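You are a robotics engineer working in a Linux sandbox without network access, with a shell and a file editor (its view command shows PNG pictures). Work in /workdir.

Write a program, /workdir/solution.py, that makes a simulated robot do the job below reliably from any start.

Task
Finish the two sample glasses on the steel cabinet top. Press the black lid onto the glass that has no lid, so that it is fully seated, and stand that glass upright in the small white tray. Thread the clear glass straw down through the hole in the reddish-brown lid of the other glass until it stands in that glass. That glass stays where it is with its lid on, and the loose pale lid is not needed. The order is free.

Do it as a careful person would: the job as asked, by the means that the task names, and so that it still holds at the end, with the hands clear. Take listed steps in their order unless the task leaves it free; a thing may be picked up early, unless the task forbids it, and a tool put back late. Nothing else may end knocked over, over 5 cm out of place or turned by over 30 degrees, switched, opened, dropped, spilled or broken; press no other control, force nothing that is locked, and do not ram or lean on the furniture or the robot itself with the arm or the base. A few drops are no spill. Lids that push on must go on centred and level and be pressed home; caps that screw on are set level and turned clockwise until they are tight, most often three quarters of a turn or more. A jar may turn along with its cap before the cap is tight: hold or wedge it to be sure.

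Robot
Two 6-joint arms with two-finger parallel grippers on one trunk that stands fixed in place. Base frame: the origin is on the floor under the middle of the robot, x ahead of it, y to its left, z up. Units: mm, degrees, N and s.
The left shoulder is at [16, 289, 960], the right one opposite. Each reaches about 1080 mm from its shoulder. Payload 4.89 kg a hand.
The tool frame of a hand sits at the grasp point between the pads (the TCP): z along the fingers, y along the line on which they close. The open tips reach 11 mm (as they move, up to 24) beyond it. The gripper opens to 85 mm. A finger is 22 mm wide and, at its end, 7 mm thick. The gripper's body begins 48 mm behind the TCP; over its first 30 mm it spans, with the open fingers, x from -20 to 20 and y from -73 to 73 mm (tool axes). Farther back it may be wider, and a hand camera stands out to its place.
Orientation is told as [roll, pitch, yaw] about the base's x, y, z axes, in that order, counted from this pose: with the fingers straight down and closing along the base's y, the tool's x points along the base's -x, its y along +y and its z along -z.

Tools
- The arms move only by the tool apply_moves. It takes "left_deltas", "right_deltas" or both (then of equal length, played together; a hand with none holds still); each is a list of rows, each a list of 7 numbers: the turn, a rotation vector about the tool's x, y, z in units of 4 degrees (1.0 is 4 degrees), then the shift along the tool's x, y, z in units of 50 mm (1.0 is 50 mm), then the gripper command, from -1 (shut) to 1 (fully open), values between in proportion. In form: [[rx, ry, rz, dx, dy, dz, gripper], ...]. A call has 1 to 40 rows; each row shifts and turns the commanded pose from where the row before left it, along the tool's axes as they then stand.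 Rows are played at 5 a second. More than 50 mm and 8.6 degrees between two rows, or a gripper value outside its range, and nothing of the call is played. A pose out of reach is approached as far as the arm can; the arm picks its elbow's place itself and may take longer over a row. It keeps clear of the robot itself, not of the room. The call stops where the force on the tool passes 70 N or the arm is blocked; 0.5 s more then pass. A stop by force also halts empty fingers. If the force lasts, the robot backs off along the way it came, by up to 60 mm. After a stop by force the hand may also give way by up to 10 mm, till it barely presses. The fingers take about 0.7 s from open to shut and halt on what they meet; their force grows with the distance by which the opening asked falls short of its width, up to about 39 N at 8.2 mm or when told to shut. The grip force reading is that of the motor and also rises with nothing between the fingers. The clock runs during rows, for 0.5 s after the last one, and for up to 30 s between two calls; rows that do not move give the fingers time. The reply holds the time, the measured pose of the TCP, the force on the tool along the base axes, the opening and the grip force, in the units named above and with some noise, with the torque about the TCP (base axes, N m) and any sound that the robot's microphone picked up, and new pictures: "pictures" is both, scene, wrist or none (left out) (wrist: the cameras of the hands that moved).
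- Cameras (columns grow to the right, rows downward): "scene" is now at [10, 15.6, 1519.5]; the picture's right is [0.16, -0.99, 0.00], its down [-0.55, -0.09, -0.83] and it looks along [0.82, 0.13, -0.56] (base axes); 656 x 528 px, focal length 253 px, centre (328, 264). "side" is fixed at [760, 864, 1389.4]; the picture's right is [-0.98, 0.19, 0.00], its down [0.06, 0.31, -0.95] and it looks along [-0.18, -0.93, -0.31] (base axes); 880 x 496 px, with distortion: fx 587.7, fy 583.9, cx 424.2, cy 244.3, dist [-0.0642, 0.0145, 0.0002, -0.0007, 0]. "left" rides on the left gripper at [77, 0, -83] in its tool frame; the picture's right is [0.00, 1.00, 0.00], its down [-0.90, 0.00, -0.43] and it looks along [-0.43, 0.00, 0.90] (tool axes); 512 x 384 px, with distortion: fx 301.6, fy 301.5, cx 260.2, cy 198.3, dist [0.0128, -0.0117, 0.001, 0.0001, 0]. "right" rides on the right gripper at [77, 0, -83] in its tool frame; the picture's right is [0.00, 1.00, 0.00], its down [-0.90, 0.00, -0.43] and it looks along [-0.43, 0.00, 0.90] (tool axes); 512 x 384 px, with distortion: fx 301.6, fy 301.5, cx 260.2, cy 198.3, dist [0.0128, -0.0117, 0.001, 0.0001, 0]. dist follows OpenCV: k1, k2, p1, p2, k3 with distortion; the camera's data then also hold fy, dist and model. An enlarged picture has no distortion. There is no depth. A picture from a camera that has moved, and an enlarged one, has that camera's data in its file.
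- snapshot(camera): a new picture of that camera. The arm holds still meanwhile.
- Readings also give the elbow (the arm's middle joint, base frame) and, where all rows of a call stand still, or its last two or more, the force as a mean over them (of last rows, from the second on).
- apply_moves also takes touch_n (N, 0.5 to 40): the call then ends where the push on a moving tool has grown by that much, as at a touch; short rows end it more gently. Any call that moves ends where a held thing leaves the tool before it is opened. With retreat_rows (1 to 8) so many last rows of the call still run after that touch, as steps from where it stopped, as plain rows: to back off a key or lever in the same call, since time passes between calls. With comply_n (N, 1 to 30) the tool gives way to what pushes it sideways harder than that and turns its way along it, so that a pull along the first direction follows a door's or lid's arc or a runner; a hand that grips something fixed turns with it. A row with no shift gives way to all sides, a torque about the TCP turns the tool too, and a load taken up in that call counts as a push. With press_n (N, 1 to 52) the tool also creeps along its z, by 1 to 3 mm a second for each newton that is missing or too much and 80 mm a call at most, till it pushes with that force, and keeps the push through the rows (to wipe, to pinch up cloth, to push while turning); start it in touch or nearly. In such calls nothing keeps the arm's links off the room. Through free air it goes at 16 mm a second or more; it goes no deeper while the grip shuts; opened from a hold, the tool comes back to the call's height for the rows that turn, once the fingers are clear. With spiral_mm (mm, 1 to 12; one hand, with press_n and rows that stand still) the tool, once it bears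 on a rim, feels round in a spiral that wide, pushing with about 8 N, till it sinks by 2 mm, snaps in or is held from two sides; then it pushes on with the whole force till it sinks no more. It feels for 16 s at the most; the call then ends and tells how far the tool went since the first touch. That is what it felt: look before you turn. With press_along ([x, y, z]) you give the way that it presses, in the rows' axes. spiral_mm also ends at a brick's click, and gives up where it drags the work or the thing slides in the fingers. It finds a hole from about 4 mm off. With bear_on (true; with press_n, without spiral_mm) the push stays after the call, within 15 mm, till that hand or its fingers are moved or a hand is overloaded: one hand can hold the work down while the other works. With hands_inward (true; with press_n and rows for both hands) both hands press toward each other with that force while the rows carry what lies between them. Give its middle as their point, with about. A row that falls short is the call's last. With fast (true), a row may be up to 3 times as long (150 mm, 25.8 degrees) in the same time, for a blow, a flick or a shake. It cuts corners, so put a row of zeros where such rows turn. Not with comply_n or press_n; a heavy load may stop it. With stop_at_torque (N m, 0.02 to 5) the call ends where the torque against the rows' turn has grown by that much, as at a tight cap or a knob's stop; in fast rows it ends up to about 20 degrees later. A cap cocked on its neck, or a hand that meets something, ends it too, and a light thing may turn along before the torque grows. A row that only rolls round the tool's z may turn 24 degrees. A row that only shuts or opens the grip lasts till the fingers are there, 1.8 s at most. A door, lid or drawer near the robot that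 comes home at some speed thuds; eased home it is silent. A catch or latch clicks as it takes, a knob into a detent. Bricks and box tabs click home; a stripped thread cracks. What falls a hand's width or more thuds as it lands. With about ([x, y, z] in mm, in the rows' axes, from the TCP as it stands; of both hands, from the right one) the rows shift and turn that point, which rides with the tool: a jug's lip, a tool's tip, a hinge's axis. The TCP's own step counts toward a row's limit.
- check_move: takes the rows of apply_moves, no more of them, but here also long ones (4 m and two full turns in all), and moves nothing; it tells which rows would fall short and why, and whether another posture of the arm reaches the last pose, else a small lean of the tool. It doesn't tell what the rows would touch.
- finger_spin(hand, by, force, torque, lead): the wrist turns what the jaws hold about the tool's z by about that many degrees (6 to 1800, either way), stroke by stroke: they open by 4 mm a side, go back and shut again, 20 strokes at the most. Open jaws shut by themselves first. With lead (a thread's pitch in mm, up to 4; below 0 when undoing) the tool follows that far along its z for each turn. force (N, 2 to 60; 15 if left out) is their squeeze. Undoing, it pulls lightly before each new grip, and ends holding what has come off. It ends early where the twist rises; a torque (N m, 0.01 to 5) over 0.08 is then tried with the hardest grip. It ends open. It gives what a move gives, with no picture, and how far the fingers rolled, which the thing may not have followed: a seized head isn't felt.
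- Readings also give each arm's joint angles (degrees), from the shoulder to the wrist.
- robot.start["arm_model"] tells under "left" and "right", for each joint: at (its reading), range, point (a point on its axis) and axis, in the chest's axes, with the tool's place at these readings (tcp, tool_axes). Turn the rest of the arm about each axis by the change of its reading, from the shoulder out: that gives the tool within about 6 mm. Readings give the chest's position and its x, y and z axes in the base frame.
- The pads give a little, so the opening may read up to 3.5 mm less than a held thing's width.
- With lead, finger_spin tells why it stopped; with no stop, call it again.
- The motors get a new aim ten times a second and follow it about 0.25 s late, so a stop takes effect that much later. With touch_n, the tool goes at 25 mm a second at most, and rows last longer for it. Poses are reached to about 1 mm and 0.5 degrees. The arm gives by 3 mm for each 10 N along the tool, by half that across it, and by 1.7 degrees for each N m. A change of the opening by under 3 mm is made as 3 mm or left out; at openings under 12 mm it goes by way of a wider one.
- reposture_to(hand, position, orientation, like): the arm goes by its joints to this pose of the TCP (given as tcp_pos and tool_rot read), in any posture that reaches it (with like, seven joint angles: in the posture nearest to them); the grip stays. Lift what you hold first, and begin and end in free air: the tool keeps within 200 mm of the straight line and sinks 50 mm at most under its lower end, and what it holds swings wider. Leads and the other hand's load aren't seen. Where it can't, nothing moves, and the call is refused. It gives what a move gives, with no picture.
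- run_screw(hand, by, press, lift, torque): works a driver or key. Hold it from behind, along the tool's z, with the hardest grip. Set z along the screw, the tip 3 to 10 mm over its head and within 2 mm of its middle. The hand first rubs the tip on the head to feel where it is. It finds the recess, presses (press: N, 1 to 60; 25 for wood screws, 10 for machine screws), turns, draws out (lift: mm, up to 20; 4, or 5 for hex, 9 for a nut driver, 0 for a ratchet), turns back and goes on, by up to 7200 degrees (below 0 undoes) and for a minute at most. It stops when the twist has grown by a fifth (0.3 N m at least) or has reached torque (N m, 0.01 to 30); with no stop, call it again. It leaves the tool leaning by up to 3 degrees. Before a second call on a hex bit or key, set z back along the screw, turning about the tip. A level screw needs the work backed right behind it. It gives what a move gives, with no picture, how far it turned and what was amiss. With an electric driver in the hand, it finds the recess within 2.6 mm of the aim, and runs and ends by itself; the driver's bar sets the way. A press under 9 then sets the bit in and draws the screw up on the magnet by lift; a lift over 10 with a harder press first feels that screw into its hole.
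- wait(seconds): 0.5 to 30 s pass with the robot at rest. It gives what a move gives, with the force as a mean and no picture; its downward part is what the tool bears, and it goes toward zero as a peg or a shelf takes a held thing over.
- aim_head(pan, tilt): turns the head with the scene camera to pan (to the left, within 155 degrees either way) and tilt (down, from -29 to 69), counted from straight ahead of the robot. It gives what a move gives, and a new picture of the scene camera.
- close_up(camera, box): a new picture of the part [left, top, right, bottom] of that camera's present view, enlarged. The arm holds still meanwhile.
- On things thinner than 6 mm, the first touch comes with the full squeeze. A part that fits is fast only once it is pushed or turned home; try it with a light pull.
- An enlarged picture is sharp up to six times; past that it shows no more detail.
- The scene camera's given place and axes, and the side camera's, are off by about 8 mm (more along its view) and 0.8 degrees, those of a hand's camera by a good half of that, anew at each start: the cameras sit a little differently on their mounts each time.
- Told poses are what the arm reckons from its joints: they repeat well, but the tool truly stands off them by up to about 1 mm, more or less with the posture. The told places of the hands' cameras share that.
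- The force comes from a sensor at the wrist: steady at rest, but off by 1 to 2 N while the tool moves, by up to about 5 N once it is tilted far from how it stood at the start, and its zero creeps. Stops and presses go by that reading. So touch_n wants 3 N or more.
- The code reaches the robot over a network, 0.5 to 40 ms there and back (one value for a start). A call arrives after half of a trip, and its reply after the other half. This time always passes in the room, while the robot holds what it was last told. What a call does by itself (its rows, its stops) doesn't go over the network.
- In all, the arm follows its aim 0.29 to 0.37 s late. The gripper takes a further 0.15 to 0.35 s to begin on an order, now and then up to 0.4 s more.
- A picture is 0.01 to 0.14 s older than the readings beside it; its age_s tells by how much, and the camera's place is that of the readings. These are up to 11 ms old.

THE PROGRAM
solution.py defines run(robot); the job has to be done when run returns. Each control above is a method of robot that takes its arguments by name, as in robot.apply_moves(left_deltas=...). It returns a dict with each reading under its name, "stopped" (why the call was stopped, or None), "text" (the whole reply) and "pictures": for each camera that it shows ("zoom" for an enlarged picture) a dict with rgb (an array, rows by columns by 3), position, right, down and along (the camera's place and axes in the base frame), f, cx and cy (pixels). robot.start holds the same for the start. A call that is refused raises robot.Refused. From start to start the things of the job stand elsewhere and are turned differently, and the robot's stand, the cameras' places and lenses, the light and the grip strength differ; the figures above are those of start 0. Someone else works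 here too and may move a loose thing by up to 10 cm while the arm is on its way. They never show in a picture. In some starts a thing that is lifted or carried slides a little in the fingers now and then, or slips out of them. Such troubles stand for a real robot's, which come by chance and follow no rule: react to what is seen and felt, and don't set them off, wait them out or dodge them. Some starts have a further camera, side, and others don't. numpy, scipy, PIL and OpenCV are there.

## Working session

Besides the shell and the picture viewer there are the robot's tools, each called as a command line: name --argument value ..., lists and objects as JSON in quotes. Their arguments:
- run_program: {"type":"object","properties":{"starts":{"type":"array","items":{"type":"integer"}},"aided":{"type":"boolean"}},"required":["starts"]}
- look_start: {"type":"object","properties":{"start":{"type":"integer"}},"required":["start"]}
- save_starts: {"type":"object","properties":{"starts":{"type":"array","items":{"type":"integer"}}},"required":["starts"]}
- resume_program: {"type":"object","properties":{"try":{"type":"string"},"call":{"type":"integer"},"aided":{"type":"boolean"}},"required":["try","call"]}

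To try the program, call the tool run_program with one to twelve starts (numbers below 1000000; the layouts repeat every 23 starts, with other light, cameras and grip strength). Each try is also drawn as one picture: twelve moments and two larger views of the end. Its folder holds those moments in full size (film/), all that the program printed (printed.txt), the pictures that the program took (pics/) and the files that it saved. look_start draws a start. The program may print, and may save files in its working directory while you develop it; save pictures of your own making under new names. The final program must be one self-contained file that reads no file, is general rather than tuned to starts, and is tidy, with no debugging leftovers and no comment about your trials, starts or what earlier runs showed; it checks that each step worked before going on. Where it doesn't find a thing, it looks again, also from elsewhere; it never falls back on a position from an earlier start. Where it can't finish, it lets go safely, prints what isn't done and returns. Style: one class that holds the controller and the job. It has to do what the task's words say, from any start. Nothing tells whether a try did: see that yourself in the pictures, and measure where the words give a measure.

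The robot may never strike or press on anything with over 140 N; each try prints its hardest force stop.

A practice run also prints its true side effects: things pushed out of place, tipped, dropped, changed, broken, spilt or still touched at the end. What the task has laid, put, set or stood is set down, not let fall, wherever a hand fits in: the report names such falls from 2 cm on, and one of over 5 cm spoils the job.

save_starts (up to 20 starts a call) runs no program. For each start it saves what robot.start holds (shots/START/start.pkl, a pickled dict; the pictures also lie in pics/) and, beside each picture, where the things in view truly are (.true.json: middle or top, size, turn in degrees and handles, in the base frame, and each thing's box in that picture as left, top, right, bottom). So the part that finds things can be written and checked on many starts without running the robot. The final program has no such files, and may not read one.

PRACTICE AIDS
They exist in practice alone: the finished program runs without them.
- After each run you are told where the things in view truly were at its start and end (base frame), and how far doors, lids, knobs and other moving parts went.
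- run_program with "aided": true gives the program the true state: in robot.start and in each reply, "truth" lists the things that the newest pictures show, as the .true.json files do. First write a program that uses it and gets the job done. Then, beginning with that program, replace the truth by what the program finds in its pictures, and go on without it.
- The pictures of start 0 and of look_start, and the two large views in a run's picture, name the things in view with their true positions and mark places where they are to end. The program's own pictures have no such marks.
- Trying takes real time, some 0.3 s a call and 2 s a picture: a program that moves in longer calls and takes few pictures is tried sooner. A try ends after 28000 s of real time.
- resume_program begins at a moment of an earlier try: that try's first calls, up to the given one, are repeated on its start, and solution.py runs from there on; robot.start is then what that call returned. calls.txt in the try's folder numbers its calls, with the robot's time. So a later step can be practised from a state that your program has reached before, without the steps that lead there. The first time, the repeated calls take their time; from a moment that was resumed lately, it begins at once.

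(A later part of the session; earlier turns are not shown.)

resume_program --try "runs/071_start8" --call 98 --aided true

```text
start 8: the program ran to its end; ended at 166 s after 32 calls; force stops 0; side effects: glass is still touched; black lid is still touched; picture: runs/072_start8/film.png
truly, at the start (base frame, mm): drinking glass middle [447.0, 127.0, 985.0], turned 84.0 degrees; white weighing tray top [595.0, 222.0, 913.0], turned 132.0 degrees; glass straw middle [682.0, -226.0, 915.0], turned -3.0 degrees; dark-lidded drinking glass middle [600.0, 50.0, 985.0], turned 148.0 degrees; dark bamboo lid middle [600.0, 50.0, 1058.0], turned 148.0 degrees; black plastic lid middle [460.0, -35.0, 927.0], turned -45.0 degrees
truly, at the end (base frame, mm): drinking glass middle [446.0, 124.0, 985.0], turned 65.0 degrees; white weighing tray top [595.0, 222.0, 913.0], turned 132.0 degrees; glass straw middle [682.0, -226.0, 915.0], turned -3.0 degrees; dark-lidded drinking glass middle [600.0, 50.0, 985.0], turned 148.0 degrees; black plastic lid middle [446.0, 124.0, 1066.0], turned -94.0 degrees; dark bamboo lid middle [600.0, 50.0, 1058.0], turned 148.0 degrees; weighing tray middle [595.0, 222.0, 917.0], turned 132.0 degrees; top supply cabinet drawer middle [618.0, 89.0, 779.0], slid to 0.0 (shut 0.0, open 475.0); second supply cabinet drawer middle [618.0, 89.0, 635.0], slid to 0.0 (shut 0.0, open 475.0)
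truly, parts that move: top supply cabinet drawer slides from 0 (shut) to 475 (open) mm: 0 at the start, 0 to 0 on the way, 0 at the end; second supply cabinet drawer slides from 0 (shut) to 475 (open) mm: 0 at the start, 0 to 0 on the way, 0 at the end
(-0.8, -1.5, 1072) [  -1.3   -3.4 1076.4] [-0.3, -0.2, -43.0] [-1.5 -6.1  6.1] [-0. -5.] 74.4 [([446.0, 124.0, 985.0], 1, 65.0), ([446.0, 125.0, 1073.0], 0, -93.0)]
(-0.8, -1.5, 1069) [  -1.2   -3.5 1076. ] [-0.3, -0.3, -43.1] [-3.9 -6.5 12.9] [-0. -5.] 74.4 [([446.0, 124.0, 985.0], 1, 65.0), ([446.0, 125.0, 1072.0], 0, -93.0)]
(-0.8, -1.5, 1066) [  -1.2   -3.9 1075.4] [-0.2, -0.3, -43.2] [-2.9 -6.4 17. ] [2. 2.] 74.4 [([446.0, 124.0, 985.0], 0, 65.0), ([446.0, 124.0, 1071.0], 0, -93.0)]
(-0.8, -1.5, 1063) [  -1.2   -4.5 1074.4] [-0.2, -0.3, -43.2] [-5.9 -5.8 23.2] [-1.  1.] 74.4 [([446.0, 124.0, 985.0], 0, 65.0), ([446.0, 124.0, 1071.0], 0, -93.0)]
(-0.8, -1.5, 1060) [  -1.2   -4.4 1072.8] [-0.2, -0.5, -43.2] [-6.  -7.5 25.5] [-2. -1.] 74.4 [([446.0, 124.0, 985.0], 0, 65.0), ([446.0, 124.0, 1070.0], 0, -93.0)]
(-0.8, -1.5, 1057) [  -1.1   -4.4 1070.7] [-0.5, -0.4, -43.2] [-5.3 -8.2 27. ] [-11.  -3.] 74.4 [([446.0, 124.0, 985.0], 0, 65.0), ([446.0, 124.0, 1069.0], 0, -94.0)]
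(-0.8, -1.5, 1054) [  -1.2   -4.4 1069. ] [-0.9, -0.4, -43.2] [-5.3 -7.8 31.5] [-16.  -7.] 74.4 [([446.0, 124.0, 985.0], 0, 65.0), ([446.0, 124.0, 1068.0], 0, -94.0)]
(-0.8, -1.5, 1050) [  -1.2   -4.4 1066.9] [-1.3, -0.5, -43.2] [-5.  -6.4 35.5] [-19. -12.] 74.4 [([446.0, 124.0, 985.0], 0, 65.0), ([446.0, 124.0, 1067.0], 0, -94.0)]
(-0.8, -1.5, 1046) [  -1.2   -4.5 1064.2] [-1.8, -0.5, -43.2] [-4.2 -4.6 37.7] [-24. -20.] 74.7 heard: snap [([446.0, 124.0, 985.0], 0, 65.0), ([446.0, 124.0, 1067.0], 1, -94.0)]
(-0.8, -1.5, 1042) [  -0.9   -4.7 1061.9] [-2.1, -0.7, -43.2] [-5.  -4.8 42. ] [-24. -17.] 74.7 [([446.0, 124.0, 985.0], 0, 65.0), ([446.0, 124.0, 1066.0], 0, -94.0)]
zoom scene [247.81 198.36 317.86 254.74] (528, 656, 3) 2721.2 759.1 620.1 0.5
```

```bash
cd /workdir; ls; ls dev; cat dev/base.py; cat dev/h3.py; cat dev/e1.py; ls runs | tail -5
```

```text
dev
pics
runs
shots
solution.py
start0
base.py
e1.py
h1.py
h2.py
h3.py
m.png
mont.py
summ.py
top.py
import numpy as np, cv2, pickle, time
from scipy.spatial.transform import Rotation as Rot
np.set_printoptions(precision=2,suppress=True,linewidth=160)
DOWN=np.diag([-1.,1,-1])
def rpy(a): return Rot.from_euler('xyz',a,degrees=True).as_matrix()@DOWN
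def proj(p,P):
    d=np.asarray(P,float)-p['position']; x=d@p['right']; y=d@p['down']; z=d@p['along']
    x=x/z;y=y/z
    if 'dist' in p and p['dist'] is not None:
        k1,k2,p1,p2,k3=p['dist']; r=x*x+y*y; g=1+k1*r+k2*r*r+k3*r**3
        x,y=x*g+2*p1*x*y+p2*(r+2*x*x),y*g+p1*(r+2*y*y)+2*p2*x*y
    return np.stack([p['f']*x+p['cx'],p.get('fy',p['f'])*y+p['cy']],-1)
class B:
    def __init__(s,robot):
        s.r=robot; s.last=robot.start; s.g={'left':1.,'right':1.}; s.log=[]; s.pics=dict(robot.start['pictures'])
        s.truth={t['name']:t for t in robot.start.get('truth',[])} if not isinstance(robot.start.get('truth'),dict) else robot.start['truth']
    def call(s,name,**k):
        t=time.time(); r=getattr(s.r,name)(**k)
        if 'left_tcp_pos' in r: s.last=r
        s.log.append((name,k,r)); s.dt=time.time()-t
        s.pics.update(r.get('pictures') or {})
        return r
    def pose(s,h): return np.array(s.last[h+'_tcp_pos']),rpy(s.last[h+'_tool_rot'])
    def rows(s,h,p,R,g=None,step=40,turn=7):
        p0,R0=s.pose(h); p=np.array(p,float)
        if g is not None: s.g[h]=g
        rv=Rot.from_matrix(R0.T@R).as_rotvec()
        n=int(max(1,np.ceil(np.linalg.norm(p-p0)/step),np.ceil(np.degrees(np.linalg.norm(rv))/turn)))
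        out=[]
        for i in range(n):
            Ri=R0@Rot.from_rotvec(rv*i/n).as_matrix()
            out.append([*(np.degrees(rv)/n/4),*(Ri.T@(p-p0)/n/50),s.g[h]])
        return [[float(x) for x in r] for r in out]
    def go(s,h,p,R,g=None,step=40,turn=7,**k):
        rows=s.rows(h,p,R,g,step,turn)
        for i in range(0,len(rows),40):
            r=s.call('apply_moves',**{h+'_deltas':rows[i:i+40]},**k)
            if r['stopped']: break
        p1,R1=s.pose(h)
        print(h,'go',np.array(p,float),'err',p1-p,round(np.degrees(Rot.from_matrix(R1.T@R).magnitude()),2),'F',r[h+'_wrist_force'],'w',r[h+'_grip_width'],r[h+'_grip_force'],'stop',r['stopped'],'t',r['clock'],round(s.dt,1))
        return r
    def grip(s,h,g):
        s.g[h]=g
        r=s.call('apply_moves',**{h+'_deltas':[[0,0,0,0,0,0,g]]*3})
        print(h,'grip',g,r[h+'_grip_width'],r[h+'_grip_force'],r[h+'_wrist_force'])
        return r
    def zoom(s,cam,P,rad,fresh=True):
        p=s.call('snapshot',camera=cam)['pictures'][cam] if fresh else s.pics[cam]
        c=proj(p,P); r=rad*p['f']/((np.array(P)-p['position'])@p['along'])
        H,W=p['rgb'].shape[:2]
        box=[max(0,c[0]-r*W/H),max(0,c[1]-r),min(W,c[0]+r*W/H),min(H,c[1]+r)]
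        r=s.call('close_up',camera=cam,box=[int(b) for b in box]); z=r['pictures']['zoom']
        print('zoom',cam,np.array(box),z['rgb'].shape,z['f'],z['cx'],z['cy'],round(s.dt,1))
        return z
    def save(s): pickle.dump((s.r.start,s.log),open('log.pkl','wb'))
    def tr(s,*names):
        r=s.call('snapshot',camera='side')
        for t in r.get('truth',[]):
            if t['name'] in names: print('   TRUE',t['name'],t.get('centre'),'tilt',t.get('tilt'),'yaw',t.get('yaw'),t.get('foot_top_z'))
    def still(s,h,n=3,**k):
        r=s.call('apply_moves',**{h+'_deltas':[[0,0,0,0,0,0,s.g[h]]]*n},**k)
        print(h,'still',k,r[h+'_tcp_pos'],r[h+'_tool_rot'],'F',r[h+'_wrist_force'],r[h+'_wrist_torque'],'w',r[h+'_grip_width'],r[h+'_grip_force'],'stop',r['stopped'],'t',r['clock'],s.extra(r))
        return r
    def extra(s,r):
        return [l for l in r['text'].split('\n') if not l.startswith(('left_','right_','clock','chest','head','left joints','right joints'))]
    def fine(s,h,p,R,tol=0.25,n=6):
        p=np.array(p,float)
        for i in range(n):
            rows=s.rows(h,p,R); r=s.call('apply_moves',**{h+'_deltas':rows})
            p1,R1=s.pose(h); e=np.degrees(Rot.from_matrix(R1.T@R).magnitude())
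            print('  fine',p1-p,round(e,2))
            if np.linalg.norm((p1-p)[:2])<tol and e<0.3: break
class C(B):
    """tracks the commanded pose"""
    def __init__(s,robot):
        super().__init__(robot); s.cmd={h:B.pose(s,h) for h in ('left','right')}
    def sync(s,h): s.cmd[h]=B.pose(s,h)
    def path(s,h,poses,**k):
        p0,R0=s.cmd[h]; rows=[]
        for p,R in poses:
            rv=Rot.from_matrix(R0.T@R).as_rotvec()
            rows.append([float(x) for x in [*(np.degrees(rv)/4),*(R0.T@(p-p0)/50),s.g[h]]]); p0,R0=np.array(p,float),R
        r=s.call('apply_moves',**{h+'_deltas':rows},**k); s.cmd[h]=(p0,R0)
        p1,R1=s.pose(h)
        print(h,'path',p1,'err',p1-p0,round(np.degrees(Rot.from_matrix(R1.T@R0).magnitude()),2),'F',r[h+'_wrist_force'],r[h+'_wrist_torque'],'w',r[h+'_grip_width'],'stop',(r['stopped'] or '')[:60],'t',r['clock'])
        if r['stopped']: s.sync(h)
        return r
    def line(s,h,p,R,step=40,turn=7,about=np.zeros(3),**k):
        p0,R0=s.cmd[h]; p=np.array(p,float)
        rv=Rot.from_matrix(R0.T@R).as_rotvec()
        n=int(max(1,np.ceil(np.linalg.norm(p-p0)/step),np.ceil(np.degrees(np.linalg.norm(rv))/turn)))
        a0,a1=p0+R0@about,p+R@about
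        poses=[]
        for i in range(1,n+1):
            Ri=R0@Rot.from_rotvec(rv*i/n).as_matrix(); poses.append((a0+(a1-a0)*i/n-Ri@about,Ri))
        for i in range(0,n,40):
            r=s.path(h,poses[i:i+40],**k)
            if r['stopped']: break
        return r
    def t1(s,*names):
        r=s.call('snapshot',camera='left')
        return {t['name'][:5]:(t.get('centre'),t.get('tilt'),t.get('yaw')) for t in r.get('truth',[]) if t['name'] in names}
import io,contextlib
def run(robot):
    b=C(robot); b.g={'left':-1,'right':-1}
    G=np.array([447.5,127.7,0.]); R=rpy([0,0,0])
    N=('black plastic lid','drinking glass')
    def q(f,*a,**k):
        with contextlib.redirect_stdout(io.StringIO()): return f(*a,**k)
    def mv(x,y,z,step=3,pr=True,R=R,**k):
        r0=q(b.line,'left',G+[x,y,z],R,step=step,**k); r=q(b.still,'left',2)
        p,Rm=b.pose('left'); F=np.array(r['left_wrist_force']); T=np.array(r['left_wrist_torque'])
        c=np.array([-T[1],T[0]])/max(F[2],1)*1000
        if pr: print((x,y,z),p-G,r['left_tool_rot'],F,c.round(0),r['left_grip_width'],*[e[:150] for e in b.extra(r0)],*b.extra(r),list(b.t1(*N).values()))
        return p,F,c
    Rk=rpy([0,0,-43]); b.cmd['left']=(G+[0,0,1074],rpy([0,0,-45]))
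    for z in (1072,1069,1066,1063,1060,1057,1054,1050,1046,1042):
        mv(-0.8,-1.5,z,1,R=Rk,turn=1)
    b.zoom('scene',[447,127,1070],60)
068_start8
069_start8
070_start8
071_start8
072_start8
```

```bash
cd /workdir; cat dev/summ.py; python3 dev/summ.py | head -60; cat dev/top.py; cat dev/mont.py
```

```text
import json,glob,pickle,numpy as np
for s in range(40):
    th={}
    for f in glob.glob(f'shots/{s}/pics/*.true.json'):
        for t in json.load(open(f))['things']: th[t['name']]=t
    d=pickle.load(open(f'shots/{s}/start.pkl','rb'))
    def c(n):
        t=th.get(n)
        if not t: return None
        return [int(x) for x in (t.get('centre') or t.get('top'))]+[int(t['yaw'])]
    print(s,'G',c('drinking glass'),'T',c('white weighing tray'),'S',c('glass straw'),'G2',c('dark-lidded drinking glass'),'L',c('black plastic lid'), list(d['pictures'].keys())[-1], [n for n in th if n not in('drinking glass','white weighing tray','glass straw','dark-lidded drinking glass','black plastic lid','dark bamboo lid')])
    print('    ',[ (th[n]['size']) for n in th if True], d['left_tcp_pos'],d['right_tcp_pos'],d['left_tool_rot'],d['head pan, tilt'],d['chest position'])
0 G [620, 218, 985, 93] T [831, 170, 913, -104] S [578, -61, 915, 103] G2 [711, -165, 985, -178] L [460, 35, 927, -45] side []
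     [[72.0, 70.0, 148.0], [116.0, 86.0], [200.0, 8.0, 8.0], [72.0, 70.0, 148.0], [75.0, 75.0, 33.0], [70.0, 70.0, 15.0]] [342.7, 183.0, 1316.9] [371.9, -110.3, 1297.5] [0.0, 0.1, 0.0] [9.2, 34.0] [-0.0, 0.0, 960.1]
1 G [501, 147, 985, 151] T [655, -12, 913, 43] S [595, -148, 915, 164] G2 [821, -176, 985, -171] L [495, 0, 927, -45] side []
     [[72.0, 70.0, 148.0], [116.0, 86.0], [200.0, 8.0, 8.0], [72.0, 70.0, 148.0], [75.0, 75.0, 33.0]] [365.1, 131.1, 1310.5] [362.4, -139.6, 1317.2] [0.0, 0.0, 0.0] [-9.2, 35.5] [-0.2, 0.2, 960.1]
2 G [619, 246, 985, -163] T [831, 127, 913, -123] S [729, -266, 915, 62] G2 [697, -137, 985, 101] L [530, -35, 927, -45] side []
     [[72.0, 70.0, 148.0], [116.0, 86.0], [200.0, 8.0, 8.0], [72.0, 70.0, 148.0], [75.0, 75.0, 33.0], [70.0, 70.0, 15.0]] [483.6, 283.2, 1250.1] [375.6, -97.1, 1249.7] [0.0, 0.0, 0.0] [-7.5, 37.6] [0.1, 0.1, 960.0]
3 G [771, -34, 985, 148] T [843, 121, 913, -43] S [530, -171, 915, 154] G2 [839, -140, 985, -15] L [460, -35, 927, -45] side []
     [[72.0, 70.0, 148.0], [116.0, 86.0], [200.0, 8.0, 8.0], [72.0, 70.0, 148.0], [75.0, 75.0, 33.0]] [373.0, 106.9, 1250.6] [334.5, -196.9, 1345.5] [0.1, -0.2, -0.1] [-3.5, 41.8] [0.2, -0.1, 960.0]
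4 G [511, 127, 985, -137] T [824, 235, 913, 56] S [549, -92, 915, -113] G2 [858, -15, 985, 16] L [460, -35, 927, -45] side []
     [[72.0, 70.0, 148.0], [116.0, 86.0], [200.0, 8.0, 8.0], [72.0, 70.0, 148.0], [75.0, 75.0, 33.0]] [397.1, 259.9, 1285.0] [441.6, -174.0, 1249.3] [0.1, -0.1, 0.0] [15.9, 38.9] [-0.1, 0.1, 959.7]
5 G [612, 239, 985, 145] T [773, 302, 913, -65] S [677, -170, 915, 167] G2 [847, 144, 985, -132] L [460, 35, 927, -45] side []
     [[72.0, 70.0, 148.0], [116.0, 86.0], [200.0, 8.0, 8.0], [72.0, 70.0, 148.0], [75.0, 75.0, 33.0]] [422.7, 368.0, 1250.0] [373.0, -106.1, 1315.0] [0.0, 0.0, 0.0] [11.3, 33.1] [0.0, 0.2, 960.1]
6 G [572, -67, 985, -12] T [905, 221, 913, -100] S [653, -173, 915, -127] G2 [773, 104, 985, 108] L [460, 36, 927, -45] side []
     [[72.0, 70.0, 148.0], [116.0, 86.0], [200.0, 8.0, 8.0], [72.0, 70.0, 148.0], [75.0, 75.0, 33.0]] [343.2, 180.8, 1314.2] [368.9, -120.5, 1292.3] [0.0, -0.1, -0.2] [-5.6, 29.6] [-0.2, -0.0, 960.0]
7 G [526, 180, 985, -4] T [875, 46, 913, -80] S [627, -196, 915, -131] G2 [661, -271, 985, 105] L [460, -35, 927, -45] side []
     [[72.0, 70.0, 148.0], [116.0, 86.0], [200.0, 8.0, 8.0], [72.0, 70.0, 148.0], [75.0, 75.0, 33.0], [70.0, 70.0, 15.0]] [362.4, 138.9, 1270.8] [351.6, -162.8, 1325.0] [0.0, 0.0, 0.1] [-7.6, 39.4] [-0.1, -0.1, 960.0]
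8 G [447, 127, 985, 84] T [595, 222, 913, 132] S [682, -226, 915, -3] G2 [600, 50, 985, 148] L [460, -35, 927, -45] side []
     [[72.0, 70.0, 148.0], [116.0, 86.0], [200.0, 8.0, 8.0], [72.0, 70.0, 148.0], [70.0, 70.0, 15.0], [75.0, 75.0, 33.0]] [350.2, 167.3, 1334.7] [448.4, -154.4, 1249.9] [0.0, 0.0, 0.1] [3.3, 50.2] [0.1, 0.1, 960.0]
9 G [586, 234, 985, 48] T [708, 304, 913, 20] S [645, -246, 915, -40] G2 [734, -27, 985, -11] L [460, -35, 927, -45] side []
     [[72.0, 70.0, 148.0], [116.0, 86.0], [200.0, 8.0, 8.0], [72.0, 70.0, 148.0], [75.0, 75.0, 33.0], [70.0, 70.0, 15.0]] [383.3, 279.7, 1305.2] [377.8, -90.1, 1316.2] [0.0, 0.1, 0.1] [-2.8, 41.7] [-0.2, -0.0, 960.2]
10 G [605, 116, 985, 3] T [824, 161, 913, -80] S [562, -104, 915, -126] G2 [774, -152, 985, -39] L [424, 0, 927, -45] side []
     [[72.0, 70.0, 148.0], [116.0, 86.0], [200.0, 8.0, 8.0], [72.0, 70.0, 148.0], [75.0, 75.0, 33.0], [70.0, 70.0, 15.0]] [359.0, 149.6, 1314.5] [444.0, -166.6, 1249.7] [0.2, 0.0, -0.1] [14.2, 33.7] [0.0, -0.0, 960.0]
11 G [769, 38, 985, -31] T [674, 269, 913, 30] S [697, -143, 915, -145] G2 [802, -162, 985, 119] L [460, -35, 927, -45] side []
     [[72.0, 70.0, 148.0], [116.0, 86.0], [200.0, 8.0, 8.0], [72.0, 70.0, 148.0], [75.0, 75.0, 33.0], [70.0, 70.0, 15.0]] [344.3, 178.4, 1298.8] [423.8, -212.1, 1249.6] [0.0, -0.1, 0.0] [10.5, 32.5] [0.0, -0.1, 960.2]
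12 G [516, 202, 985, 132] T [690, 161, 913, 55] S [591, -198, 915, 126] G2 [795, -36, 985, -139] L [495, 0, 927, -45] side []
     [[72.0, 70.0, 148.0], [116.0, 86.0], [200.0, 8.0, 8.0], [72.0, 70.0, 148.0], [75.0, 75.0, 33.0]] [341.0, 184.6, 1309.2] [371.5, -112.1, 1249.9] [0.0, 0.0, -0.1] [7.6, 38.8] [0.1, -0.0, 960.1]
13 G [541, -101, 985, 117] T [615, 322, 913, -42] S [769, -78, 915, -109] G2 [756, 168, 985, -17] L [460, -35, 927, -45] side []
     [[72.0, 70.0, 148.0], [116.0, 86.0], [200.0, 8.0, 8.0], [72.0, 70.0, 148.0], [75.0, 75.0, 33.0]] [348.1, 172.0, 1304.3] [430.1, -201.3, 1274.4] [0.0, 0.0, 0.0] [12.4, 35.4] [0.2, 0.0, 960.0]
14 G [626, 81, 985, -45] T [696, 207, 913, -5] S [534, 56, 915, 149] G2 [824, 104, 985, -29] L [424, 0, 927, -45] side []
     [[72.0, 70.0, 148.0], [116.0, 86.0], [200.0, 8.0, 8.0], [72.0, 70.0, 148.0], [75.0, 75.0, 33.0]] [412.4, 233.8, 1280.4] [378.1, -86.9, 1250.0] [0.0, 0.0, 0.0] [9.1, 35.2] [0.0, -0.1, 960.0]
15 G [816, 167, 985, -52] T [667, 246, 913, -64] S [605, -73, 915, -43] G2 [770, -181, 985, -1] L [460, -35, 927, -45] side []
     [[72.0, 70.0, 148.0], [116.0, 86.0], [200.0, 8.0, 8.0], [72.0, 70.0, 148.0], [75.0, 75.0, 33.0]] [335.7, 195.3, 1299.8] [376.9, -91.2, 1318.6] [0.0, 0.0, 0.1] [-2.1, 39.2] [0.1, 0.0, 960.1]
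16 G [575, 190, 985, 117] T [824, 209, 913, -38] S [682, -187, 915, 73] G2 [731, 98, 985, 151] L [460, 35, 927, -45] side []
     [[72.0, 70.0, 148.0], [116.0, 86.0], [200.0, 8.0, 8.0], [72.0, 70.0, 148.0], [75.0, 75.0, 33.0]] [381.0, 282.8, 1323.2] [371.3, -112.4, 1250.3] [0.0, 0.0, 0.0] [5.9, 36.9] [0.0, 0.1, 960.1]
17 G [635, -14, 985, 103] T [580, 174, 913, -111] S [540, -236, 915, -51] G2 [861, 11, 985, -157] L [495, -71, 927, -45] side ['weighing tray']
     [[72.0, 70.0, 148.0], [116.0, 86.0], [200.0, 8.0, 8.0], [72.0, 70.0, 148.0], [125.0, 95.0, 12.0], [75.0, 75.0, 33.0]] [430.9, 197.3, 1250.7] [361.4, -141.2, 1306.8] [0.0, -0.1, 0.1] [11.5, 41.9] [0.1, 0.1, 960.0]
18 G [339, 8, 985, -115] T [793, 247, 913, 84] S [559, -189, 915, -29] G2 [747, -135, 985, 172] L [460, -35, 927, -45] side []
     [[72.0, 70.0, 148.0], [116.0, 86.0], [200.0, 8.0, 8.0], [72.0, 70.0, 148.0], [75.0, 75.0, 33.0], [70.0, 70.0, 15.0]] [353.4, 159.7, 1330.9] [424.5, -212.2, 1249.8] [0.0, 0.0, 0.1] [9.2, 49.6] [-0.0, -0.1, 960.0]
19 G [571, 93, 985, 119] T [912, 157, 913, -85] S [637, -218, 915, -140] G2 [737, -89, 985, 4] L [460, -35, 927, -45] side []
     [[72.0, 70.0, 148.0], [116.0, 86.0], [200.0, 8.0, 8.0], [72.0, 70.0, 148.0], [75.0, 75.0, 33.0]] [344.6, 178.3, 1309.3] [345.1, -177.6, 1294.0] [0.0, 0.0, 0.0] [-12.4, 43.8] [0.0, 0.0, 959.9]
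20 G [718, -87, 985, -121] T [800, 150, 913, -4] S [535, -220, 915, 148] G2 [785, -152, 985, -46] L [424, 0, 927, -45] side []
     [[72.0, 70.0, 148.0], [116.0, 86.0], [200.0, 8.0, 8.0], [72.0, 70.0, 148.0], [75.0, 75.0, 33.0]] [376.7, 93.7, 1307.3] [350.0, -168.1, 1321.0] [0.0, 0.0, 0.1] [9.7, 43.6] [0.1, -0.0, 960.1]
21 G [753, -173, 985, 50] T [636, 116, 913, -124] S [564, -220, 915, 163] G2 [786, -31, 985, 165] L [495, -71, 927, -45] side []
     [[72.0, 70.0, 148.0], [116.0, 86.0], [200.0, 8.0, 8.0], [72.0, 70.0, 148.0], [75.0, 75.0, 33.0]] [374.7, 102.0, 1282.7] [341.8, -183.7, 1296.6] [0.0, 0.0, 0.0] [0.1, 42.2] [-0.0, -0.1, 960.0]
22 G [669, 269, 985, 41] T [824, 116, 913, 84] S [612, -54, 915, 143] G2 [657, -239, 985, 86] L [424, 0, 927, -45] side []
     [[72.0, 70.0, 148.0], [116.0, 86.0], [200.0, 8.0, 8.0], [72.0, 70.0, 148.0], [75.0, 75.0, 33.0], [70.0, 70.0, 15.0]] [458.7, 322.5, 1277.3] [380.6, -73.6, 1283.9] [0.0, 0.0, 0.0] [3.3, 45.6] [0.1, 0.0, 960.0]
23 G [620, 219, 985, 93] T [831, 171, 913, -104] S [578, -61, 915, 103] G2 [711, -165, 985, -178] L [460, 36, 927, -45] side []
     [[72.0, 70.0, 148.0], [116.0, 86.0], [200.0, 8.0, 8.0], [72.0, 70.0, 148.0], [75.0, 75.0, 33.0], [70.0, 70.0, 15.0]] [318.8, 221.3, 1336.9] [383.0, -61.3, 1249.9] [0.0, 0.0, 0.1] [0.1, 41.9] [0.0, 0.1, 960.0]
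24 G [501, 147, 985, 151] T [655, -12, 913, 43] S [595, -148, 915, 164] G2 [821, -176, 985, -171] L [495, 0, 927, -45] side ['weighing tray']
     [[72.0, 70.0, 148.0], [116.0, 86.0], [200.0, 8.0, 8.0], [72.0, 70.0, 148.0], [75.0, 75.0, 33.0], [70.0, 70.0, 15.0], [125.0, 95.0, 12.0]] [359.8, 145.6, 1284.9] [446.5, -160.1, 1249.6] [0.0, 0.0, 0.0] [6.8, 43.6] [0.2, 0.3, 960.0]
25 G [619, 246, 985, -163] T [831, 127, 913, -123] S [729, -266, 915, 62] G2 [697, -137, 985, 101] L [530, -35, 927, -45] side []
     [[72.0, 70.0, 148.0], [116.0, 86.0], [200.0, 8.0, 8.0], [72.0, 70.0, 148.0], [70.0, 70.0, 15.0], [75.0, 75.0, 33.0]] [338.3, 189.3, 1321.0] [368.5, -122.7, 1297.7] [0.0, 0.2, 0.2] [1.6, 36.6] [-0.0, -0.0, 960.0]
26 G [771, -34, 985, 148] T [843, 121, 913, -43] S [530, -171, 915, 154] G2 [839, -140, 985, -15] L [460, -35, 927, -45] side []
     [[72.0, 70.0, 148.0], [116.0, 86.0], [200.0, 8.0, 8.0], [72.0, 70.0, 148.0], [75.0, 75.0, 33.0]] [368.5, 120.8, 1320.3] [422.7, -214.8, 1250.2] [0.0, 0.0, 0.0] [7.7, 32.2] [-0.0, -0.0, 960.0]
27 G [511, 127, 985, -137] T [824, 235, 913, 56] S [549, -92, 915, -113] G2 [858, -15, 985, 16] L [460, -35, 927, -45] side []
     [[72.0, 70.0, 148.0], [116.0, 86.0], [200.0, 8.0, 8.0], [72.0, 70.0, 148.0], [75.0, 75.0, 33.0]] [341.5, 183.9, 1315.4] [446.5, -161.1, 1250.4] [0.0, -0.1, 0.0] [10.5, 36.0] [0.0, -0.1, 960.0]
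28 G [612, 239, 985, 145] T [773, 302, 913, -65] S [677, -170, 915, 167] G2 [847, 144, 985, -132] L [460, 35, 927, -45] side []
     [[72.0, 70.0, 148.0], [116.0, 86.0], [200.0, 8.0, 8.0], [72.0, 70.0, 148.0], [75.0, 75.0, 33.0]] [394.2, 263.6, 1283.6] [385.4, -45.1, 1318.2] [0.0, 0.0, 0.0] [5.5, 32.6] [0.0, 0.2, 960.2]
29 G [572, -67, 985, -12] T [905, 221, 913, -100] S [653, -173, 915, -127] G2 [773, 104, 985, 108] L [460, 36, 927, -45] side []
     [[72.0, 70.0, 148.0], [116.0, 86.0], [200.0, 8.0, 8.0], [72.0, 70.0, 148.0], [75.0, 75.0, 33.0]] [345.8, 175.5, 1284.8] [428.3, -203.8, 1249.8] [0.0, 0.0, 0.0] [-3.3, 28.7] [0.1, -0.1, 960.0]
import pickle,numpy as np,cv2,sys
sys.path.insert(0,'dev')
from mont import mont
def proj(p,P):
    d=P-p['position']; x=d@p['right']; y=d@p['down']; z=d@p['along']
    x=x/z;y=y/z
    if 'dist' in p:
        k1,k2,p1,p2,k3=p['dist']; r=x*x+y*y; g=1+k1*r+k2*r*r+k3*r**3
        x,y=x*g+2*p1*x*y+p2*(r+2*x*x),y*g+p1*(r+2*y*y)+2*p2*x*y
    return np.stack([p['f']*x+p['cx'],p.get('fy',p['f'])*y+p['cy']],-1)
def ortho(p,z=911,res=2):
    X,Y=np.meshgrid(np.arange(1200,150,-res),np.arange(550,-550,-res),indexing='ij')
    uv=proj(p,np.stack([X,Y,0*X+z],-1).astype(float)).astype(np.float32)
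    im=cv2.remap(p['rgb'][...,::-1].copy(),uv[...,0]-.5,uv[...,1]-.5,cv2.INTER_LINEAR)
    for x in range(200,1200,100): cv2.line(im,(0,(1200-x)//res),(12,(1200-x)//res),(0,255,0)); cv2.putText(im,str(x),(14,(1200-x)//res+4),0,0.35,(0,255,0))
    for y in range(-500,550,100): cv2.line(im,((550-y)//res,0),((550-y)//res,12),(0,255,0));cv2.putText(im,str(y),((550-y)//res-10,24),0,0.35,(0,255,0))
    return im
if __name__=='__main__':
    ims=[]
    for s in [0,7,18]:
        d=pickle.load(open(f'shots/{s}/start.pkl','rb'))
        for c in ['scene','left','right']: ims.append(ortho(d['pictures'][c]))
    cv2.imwrite('/tmp/m1.png',mont(ims,3))
import sys,cv2,numpy as np
def mont(files,cols,scale=1.0,labels=None):
    ims=[cv2.imread(f) if isinstance(f,str) else f for f in files]
    ims=[cv2.resize(i,None,fx=scale,fy=scale,interpolation=cv2.INTER_AREA if scale<1 else cv2.INTER_CUBIC) for i in ims]
    h=max(i.shape[0] for i in ims); w=max(i.shape[1] for i in ims)
    rows=(len(ims)+cols-1)//cols
    out=np.zeros((rows*h,cols*w,3),np.uint8)
    for k,i in enumerate(ims):
        y,x=k//cols*h,k%cols*w
        out[y:y+i.shape[0],x:x+i.shape[1]]=i
        if labels: cv2.putText(out,str(labels[k]),(x+4,y+16),cv2.FONT_HERSHEY_SIMPLEX,0.5,(0,255,255),1)
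    return out
if __name__=='__main__':
    out,cols,scale=sys.argv[1],int(sys.argv[2]),float(sys.argv[3])
    fs=sys.argv[4:]
    cv2.imwrite(out,mont(fs,cols,scale,['/'.join(f.split('/')[-3:]).replace('/pics/','/') for f in fs]))
```

View /workdir/start0/pics/000_scene.png

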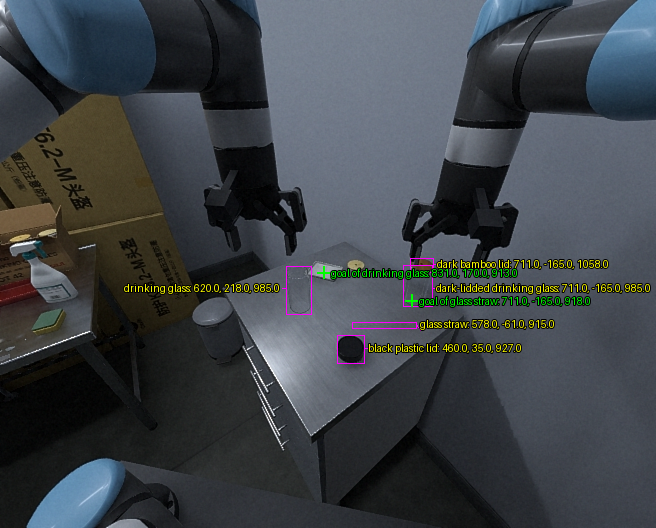

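```bash
cd /workdir; python3 dev/mont.py /tmp/m1.png 2 1.0 shots/0/pics/000_left.png shots/0/pics/000_right.png shots/8/pics/000_scene.png shots/0/pics/000_side.png; ls shots/0/pics; cat shots/0/pics/000_scene.true.json; cat runs/072_start8/calls.txt | head -30; cat runs/070_start8/solution.py | tail -25; cat runs/071_start8/solution.py | tail -15; cat runs/027_start8/solution.py | tail -30
```

```text
000_left.json
000_left.png
000_left.true.json
000_right.json
000_right.png
000_right.true.json
000_scene.json
000_scene.png
000_scene.true.json
000_side.json
000_side.png
000_side.true.json
{"time_s": 0.0, "things": [{"name": "drinking glass", "centre": [620.0, 218.0, 985.0], "size": [72.0, 70.0, 148.0], "yaw": 93.0, "tilt": 0, "foot_top_z": [911.0, 1059.0], "box": [286, 266, 311, 314]}, {"name": "white weighing tray", "top": [831.0, 170.0, 913.0], "size": [116.0, 86.0], "yaw": -104.0}, {"name": "glass straw", "centre": [578.0, -61.0, 915.0], "size": [200.0, 8.0, 8.0], "yaw": 103.0, "tilt": 0, "foot_top_z": [911.0, 919.0], "box": [352, 322, 416, 328]}, {"name": "dark-lidded drinking glass", "centre": [711.0, -165.0, 985.0], "size": [72.0, 70.0, 148.0], "yaw": -178.0, "tilt": 0, "foot_top_z": [911.0, 1059.0], "box": [403, 265, 432, 306]}, {"name": "black plastic lid", "centre": [460.0, 35.0, 927.0], "size": [75.0, 75.0, 33.0], "yaw": -45.0, "tilt": 0, "foot_top_z": [911.0, 944.0], "box": [337, 335, 364, 363]}, {"name": "dark bamboo lid", "centre": [711.0, -165.0, 1058.0], "size": [70.0, 70.0, 15.0], "yaw": -178.0, "tilt": 0, "foot_top_z": [1050.0, 1065.0], "box": [410, 258, 433, 272]}]}1 1.9 s apply_moves
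2 3.9 s apply_moves
3 5.9 s apply_moves
4 7.5 s apply_moves
5 9.8 s apply_moves
6 11.6 s apply_moves
7 13.2 s apply_moves
8 16.5 s apply_moves
9 17.9 s apply_moves
10 19.7 s apply_moves
11 22.0 s apply_moves
12 23.4 s apply_moves
13 24.4 s apply_moves
14 24.4 s snapshot
15 27.1 s apply_moves
16 28.1 s apply_moves
17 28.2 s snapshot
18 30.3 s apply_moves
19 31.3 s apply_moves
20 31.4 s snapshot
21 33.4 s apply_moves
22 34.4 s apply_moves
23 34.5 s snapshot
24 36.3 s apply_moves
25 37.3 s apply_moves
26 37.4 s snapshot
27 39.4 s apply_moves
28 40.5 s apply_moves
29 40.5 s snapshot
30 42.5 s apply_moves
            Ri=R0@Rot.from_rotvec(rv*i/n).as_matrix(); poses.append((a0+(a1-a0)*i/n-Ri@about,Ri))
        for i in range(0,n,40):
            r=s.path(h,poses[i:i+40],**k)
            if r['stopped']: break
        return r
    def t1(s,*names):
        r=s.call('snapshot',camera='left')
        return {t['name'][:5]:(t.get('centre'),t.get('tilt'),t.get('yaw')) for t in r.get('truth',[]) if t['name'] in names}
import io,contextlib
def run(robot):
    b=C(robot); b.g={'left':-1,'right':-1}
    G=np.array([447.5,127.7,0.]); R=rpy([0,0,0])
    N=('black plastic lid','drinking glass')
    def q(f,*a,**k):
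        with contextlib.redirect_stdout(io.StringIO()): return f(*a,**k)
    def mv(x,y,z,step=3,pr=True,R=R,**k):
        r0=q(b.line,'left',G+[x,y,z],R,step=step,**k); r=q(b.still,'left',2)
        p,Rm=b.pose('left'); F=np.array(r['left_wrist_force']); T=np.array(r['left_wrist_torque'])
        c=np.array([-T[1],T[0]])/max(F[2],1)*1000
        if pr: print((x,y,z),p-G,r['left_tool_rot'],F,c.round(0),r['left_grip_width'],*[e[:150] for e in b.extra(r0)],*b.extra(r),list(b.t1(*N).values()))
        return p,F,c
    b.cmd['left']=(np.array([447,128,1200.]),R)
    mv(0,0.3,1092,30); mv(0,0.3,1082,1)
    for yaw in range(-3,-46,-3):
        mv(0,0.3,1082,R=rpy([0,0,yaw]),turn=0.5); print('      Tz',b.last['left_wrist_torque'][2])
    b=C(robot); b.g={'left':-1,'right':-1}
    G=np.array([447.5,127.7,0.]); R=rpy([0,0,0])
    N=('black plastic lid','drinking glass')
    def q(f,*a,**k):
        with contextlib.redirect_stdout(io.StringIO()): return f(*a,**k)
    def mv(x,y,z,step=3,pr=True,R=R,**k):
        r0=q(b.line,'left',G+[x,y,z],R,step=step,**k); r=q(b.still,'left',2)
        p,Rm=b.pose('left'); F=np.array(r['left_wrist_force']); T=np.array(r['left_wrist_torque'])
        c=np.array([-T[1],T[0]])/max(F[2],1)*1000
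        if pr: print((x,y,z),p-G,r['left_tool_rot'],F,c.round(0),r['left_grip_width'],*[e[:150] for e in b.extra(r0)],*b.extra(r),list(b.t1(*N).values()))
        return p,F,c
    b.cmd['left']=(G+[0,0.3,1082],rpy([0,0,-45]))
    for z in (1080,1078,1076,1074):
        for yaw in (-30,-15,-45):
            mv(0,0,z,R=rpy([0,0,yaw]),turn=1); print('      Tz',b.last['left_wrist_torque'][2])
    G=np.array(T['drinking glass']['centre'])*[1,1,0]; L=np.array(T['black plastic lid']['centre'])*[1,1,0]
    R=rpy([0,0,0])
    N=('black plastic lid','drinking glass')
    RR=rpy([0,-70,45]); ax=RR[:,2]
    def q(f,*a,**k):
        with contextlib.redirect_stdout(io.StringIO()): return f(*a,**k)
    q(b.line,'right',[350,-330,1300],R)
    b.line('left',L+[0,1,1250],R)
    b.line('left',L+[0,1,1000],R); b.line('left',L+[0,1,938],R,step=15); b.grip('left',-1)
    b.line('left',L+[0,1,1150],R); b.line('left',G+[0,1,1200],R)
    b.line('right',G+[0,0,1130]-130*ax,RR)
    b.line('right',G+[0,0,1020]-90*ax,RR)
    b.line('right',G+[0,0,1020]-5*ax,RR,step=15)
    b.grip('right',-1)
    def t():
        r=b.call('snapshot',camera='left')
        return [(t.get('centre'),t.get('tilt')) for t in r.get('truth',[]) if t['name'] in N]
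    a=np.array([0,0,27.])
    def mv(z,roll=0,dy=0,step=1,turn=1):
        Rk=rpy([roll,0,0])
        r0=q(b.line,'left',G+[0,1+dy,1059+z]-Rk@a,Rk,step=step,turn=turn,about=a); r=q(b.still,'left',4)
        p,Rm=b.pose('left')
        print(z,roll,dy,p+Rm@a-G-[0,0,1059],r['left_tool_rot'],r['left_wrist_force'],r['left_wrist_torque'],r['right_tcp_pos'],b.extra(r0),t())
        return r0
    mv(15,10,4,20,4); mv(2,10,4,2)
    for dy in (1,-2,-4): mv(2,10,dy)
    for z in (1,0,-1,-2,-3): mv(z,10,-4)
    for roll in (8,6,4,3,2,1,0,-1): mv(-3,roll,-4)
    for z in (-5,-7,-9,-11,-13,-15,-17,-19,-21): mv(z,0,-1)
    b.zoom('side',G+[0,0,1060],60)
```

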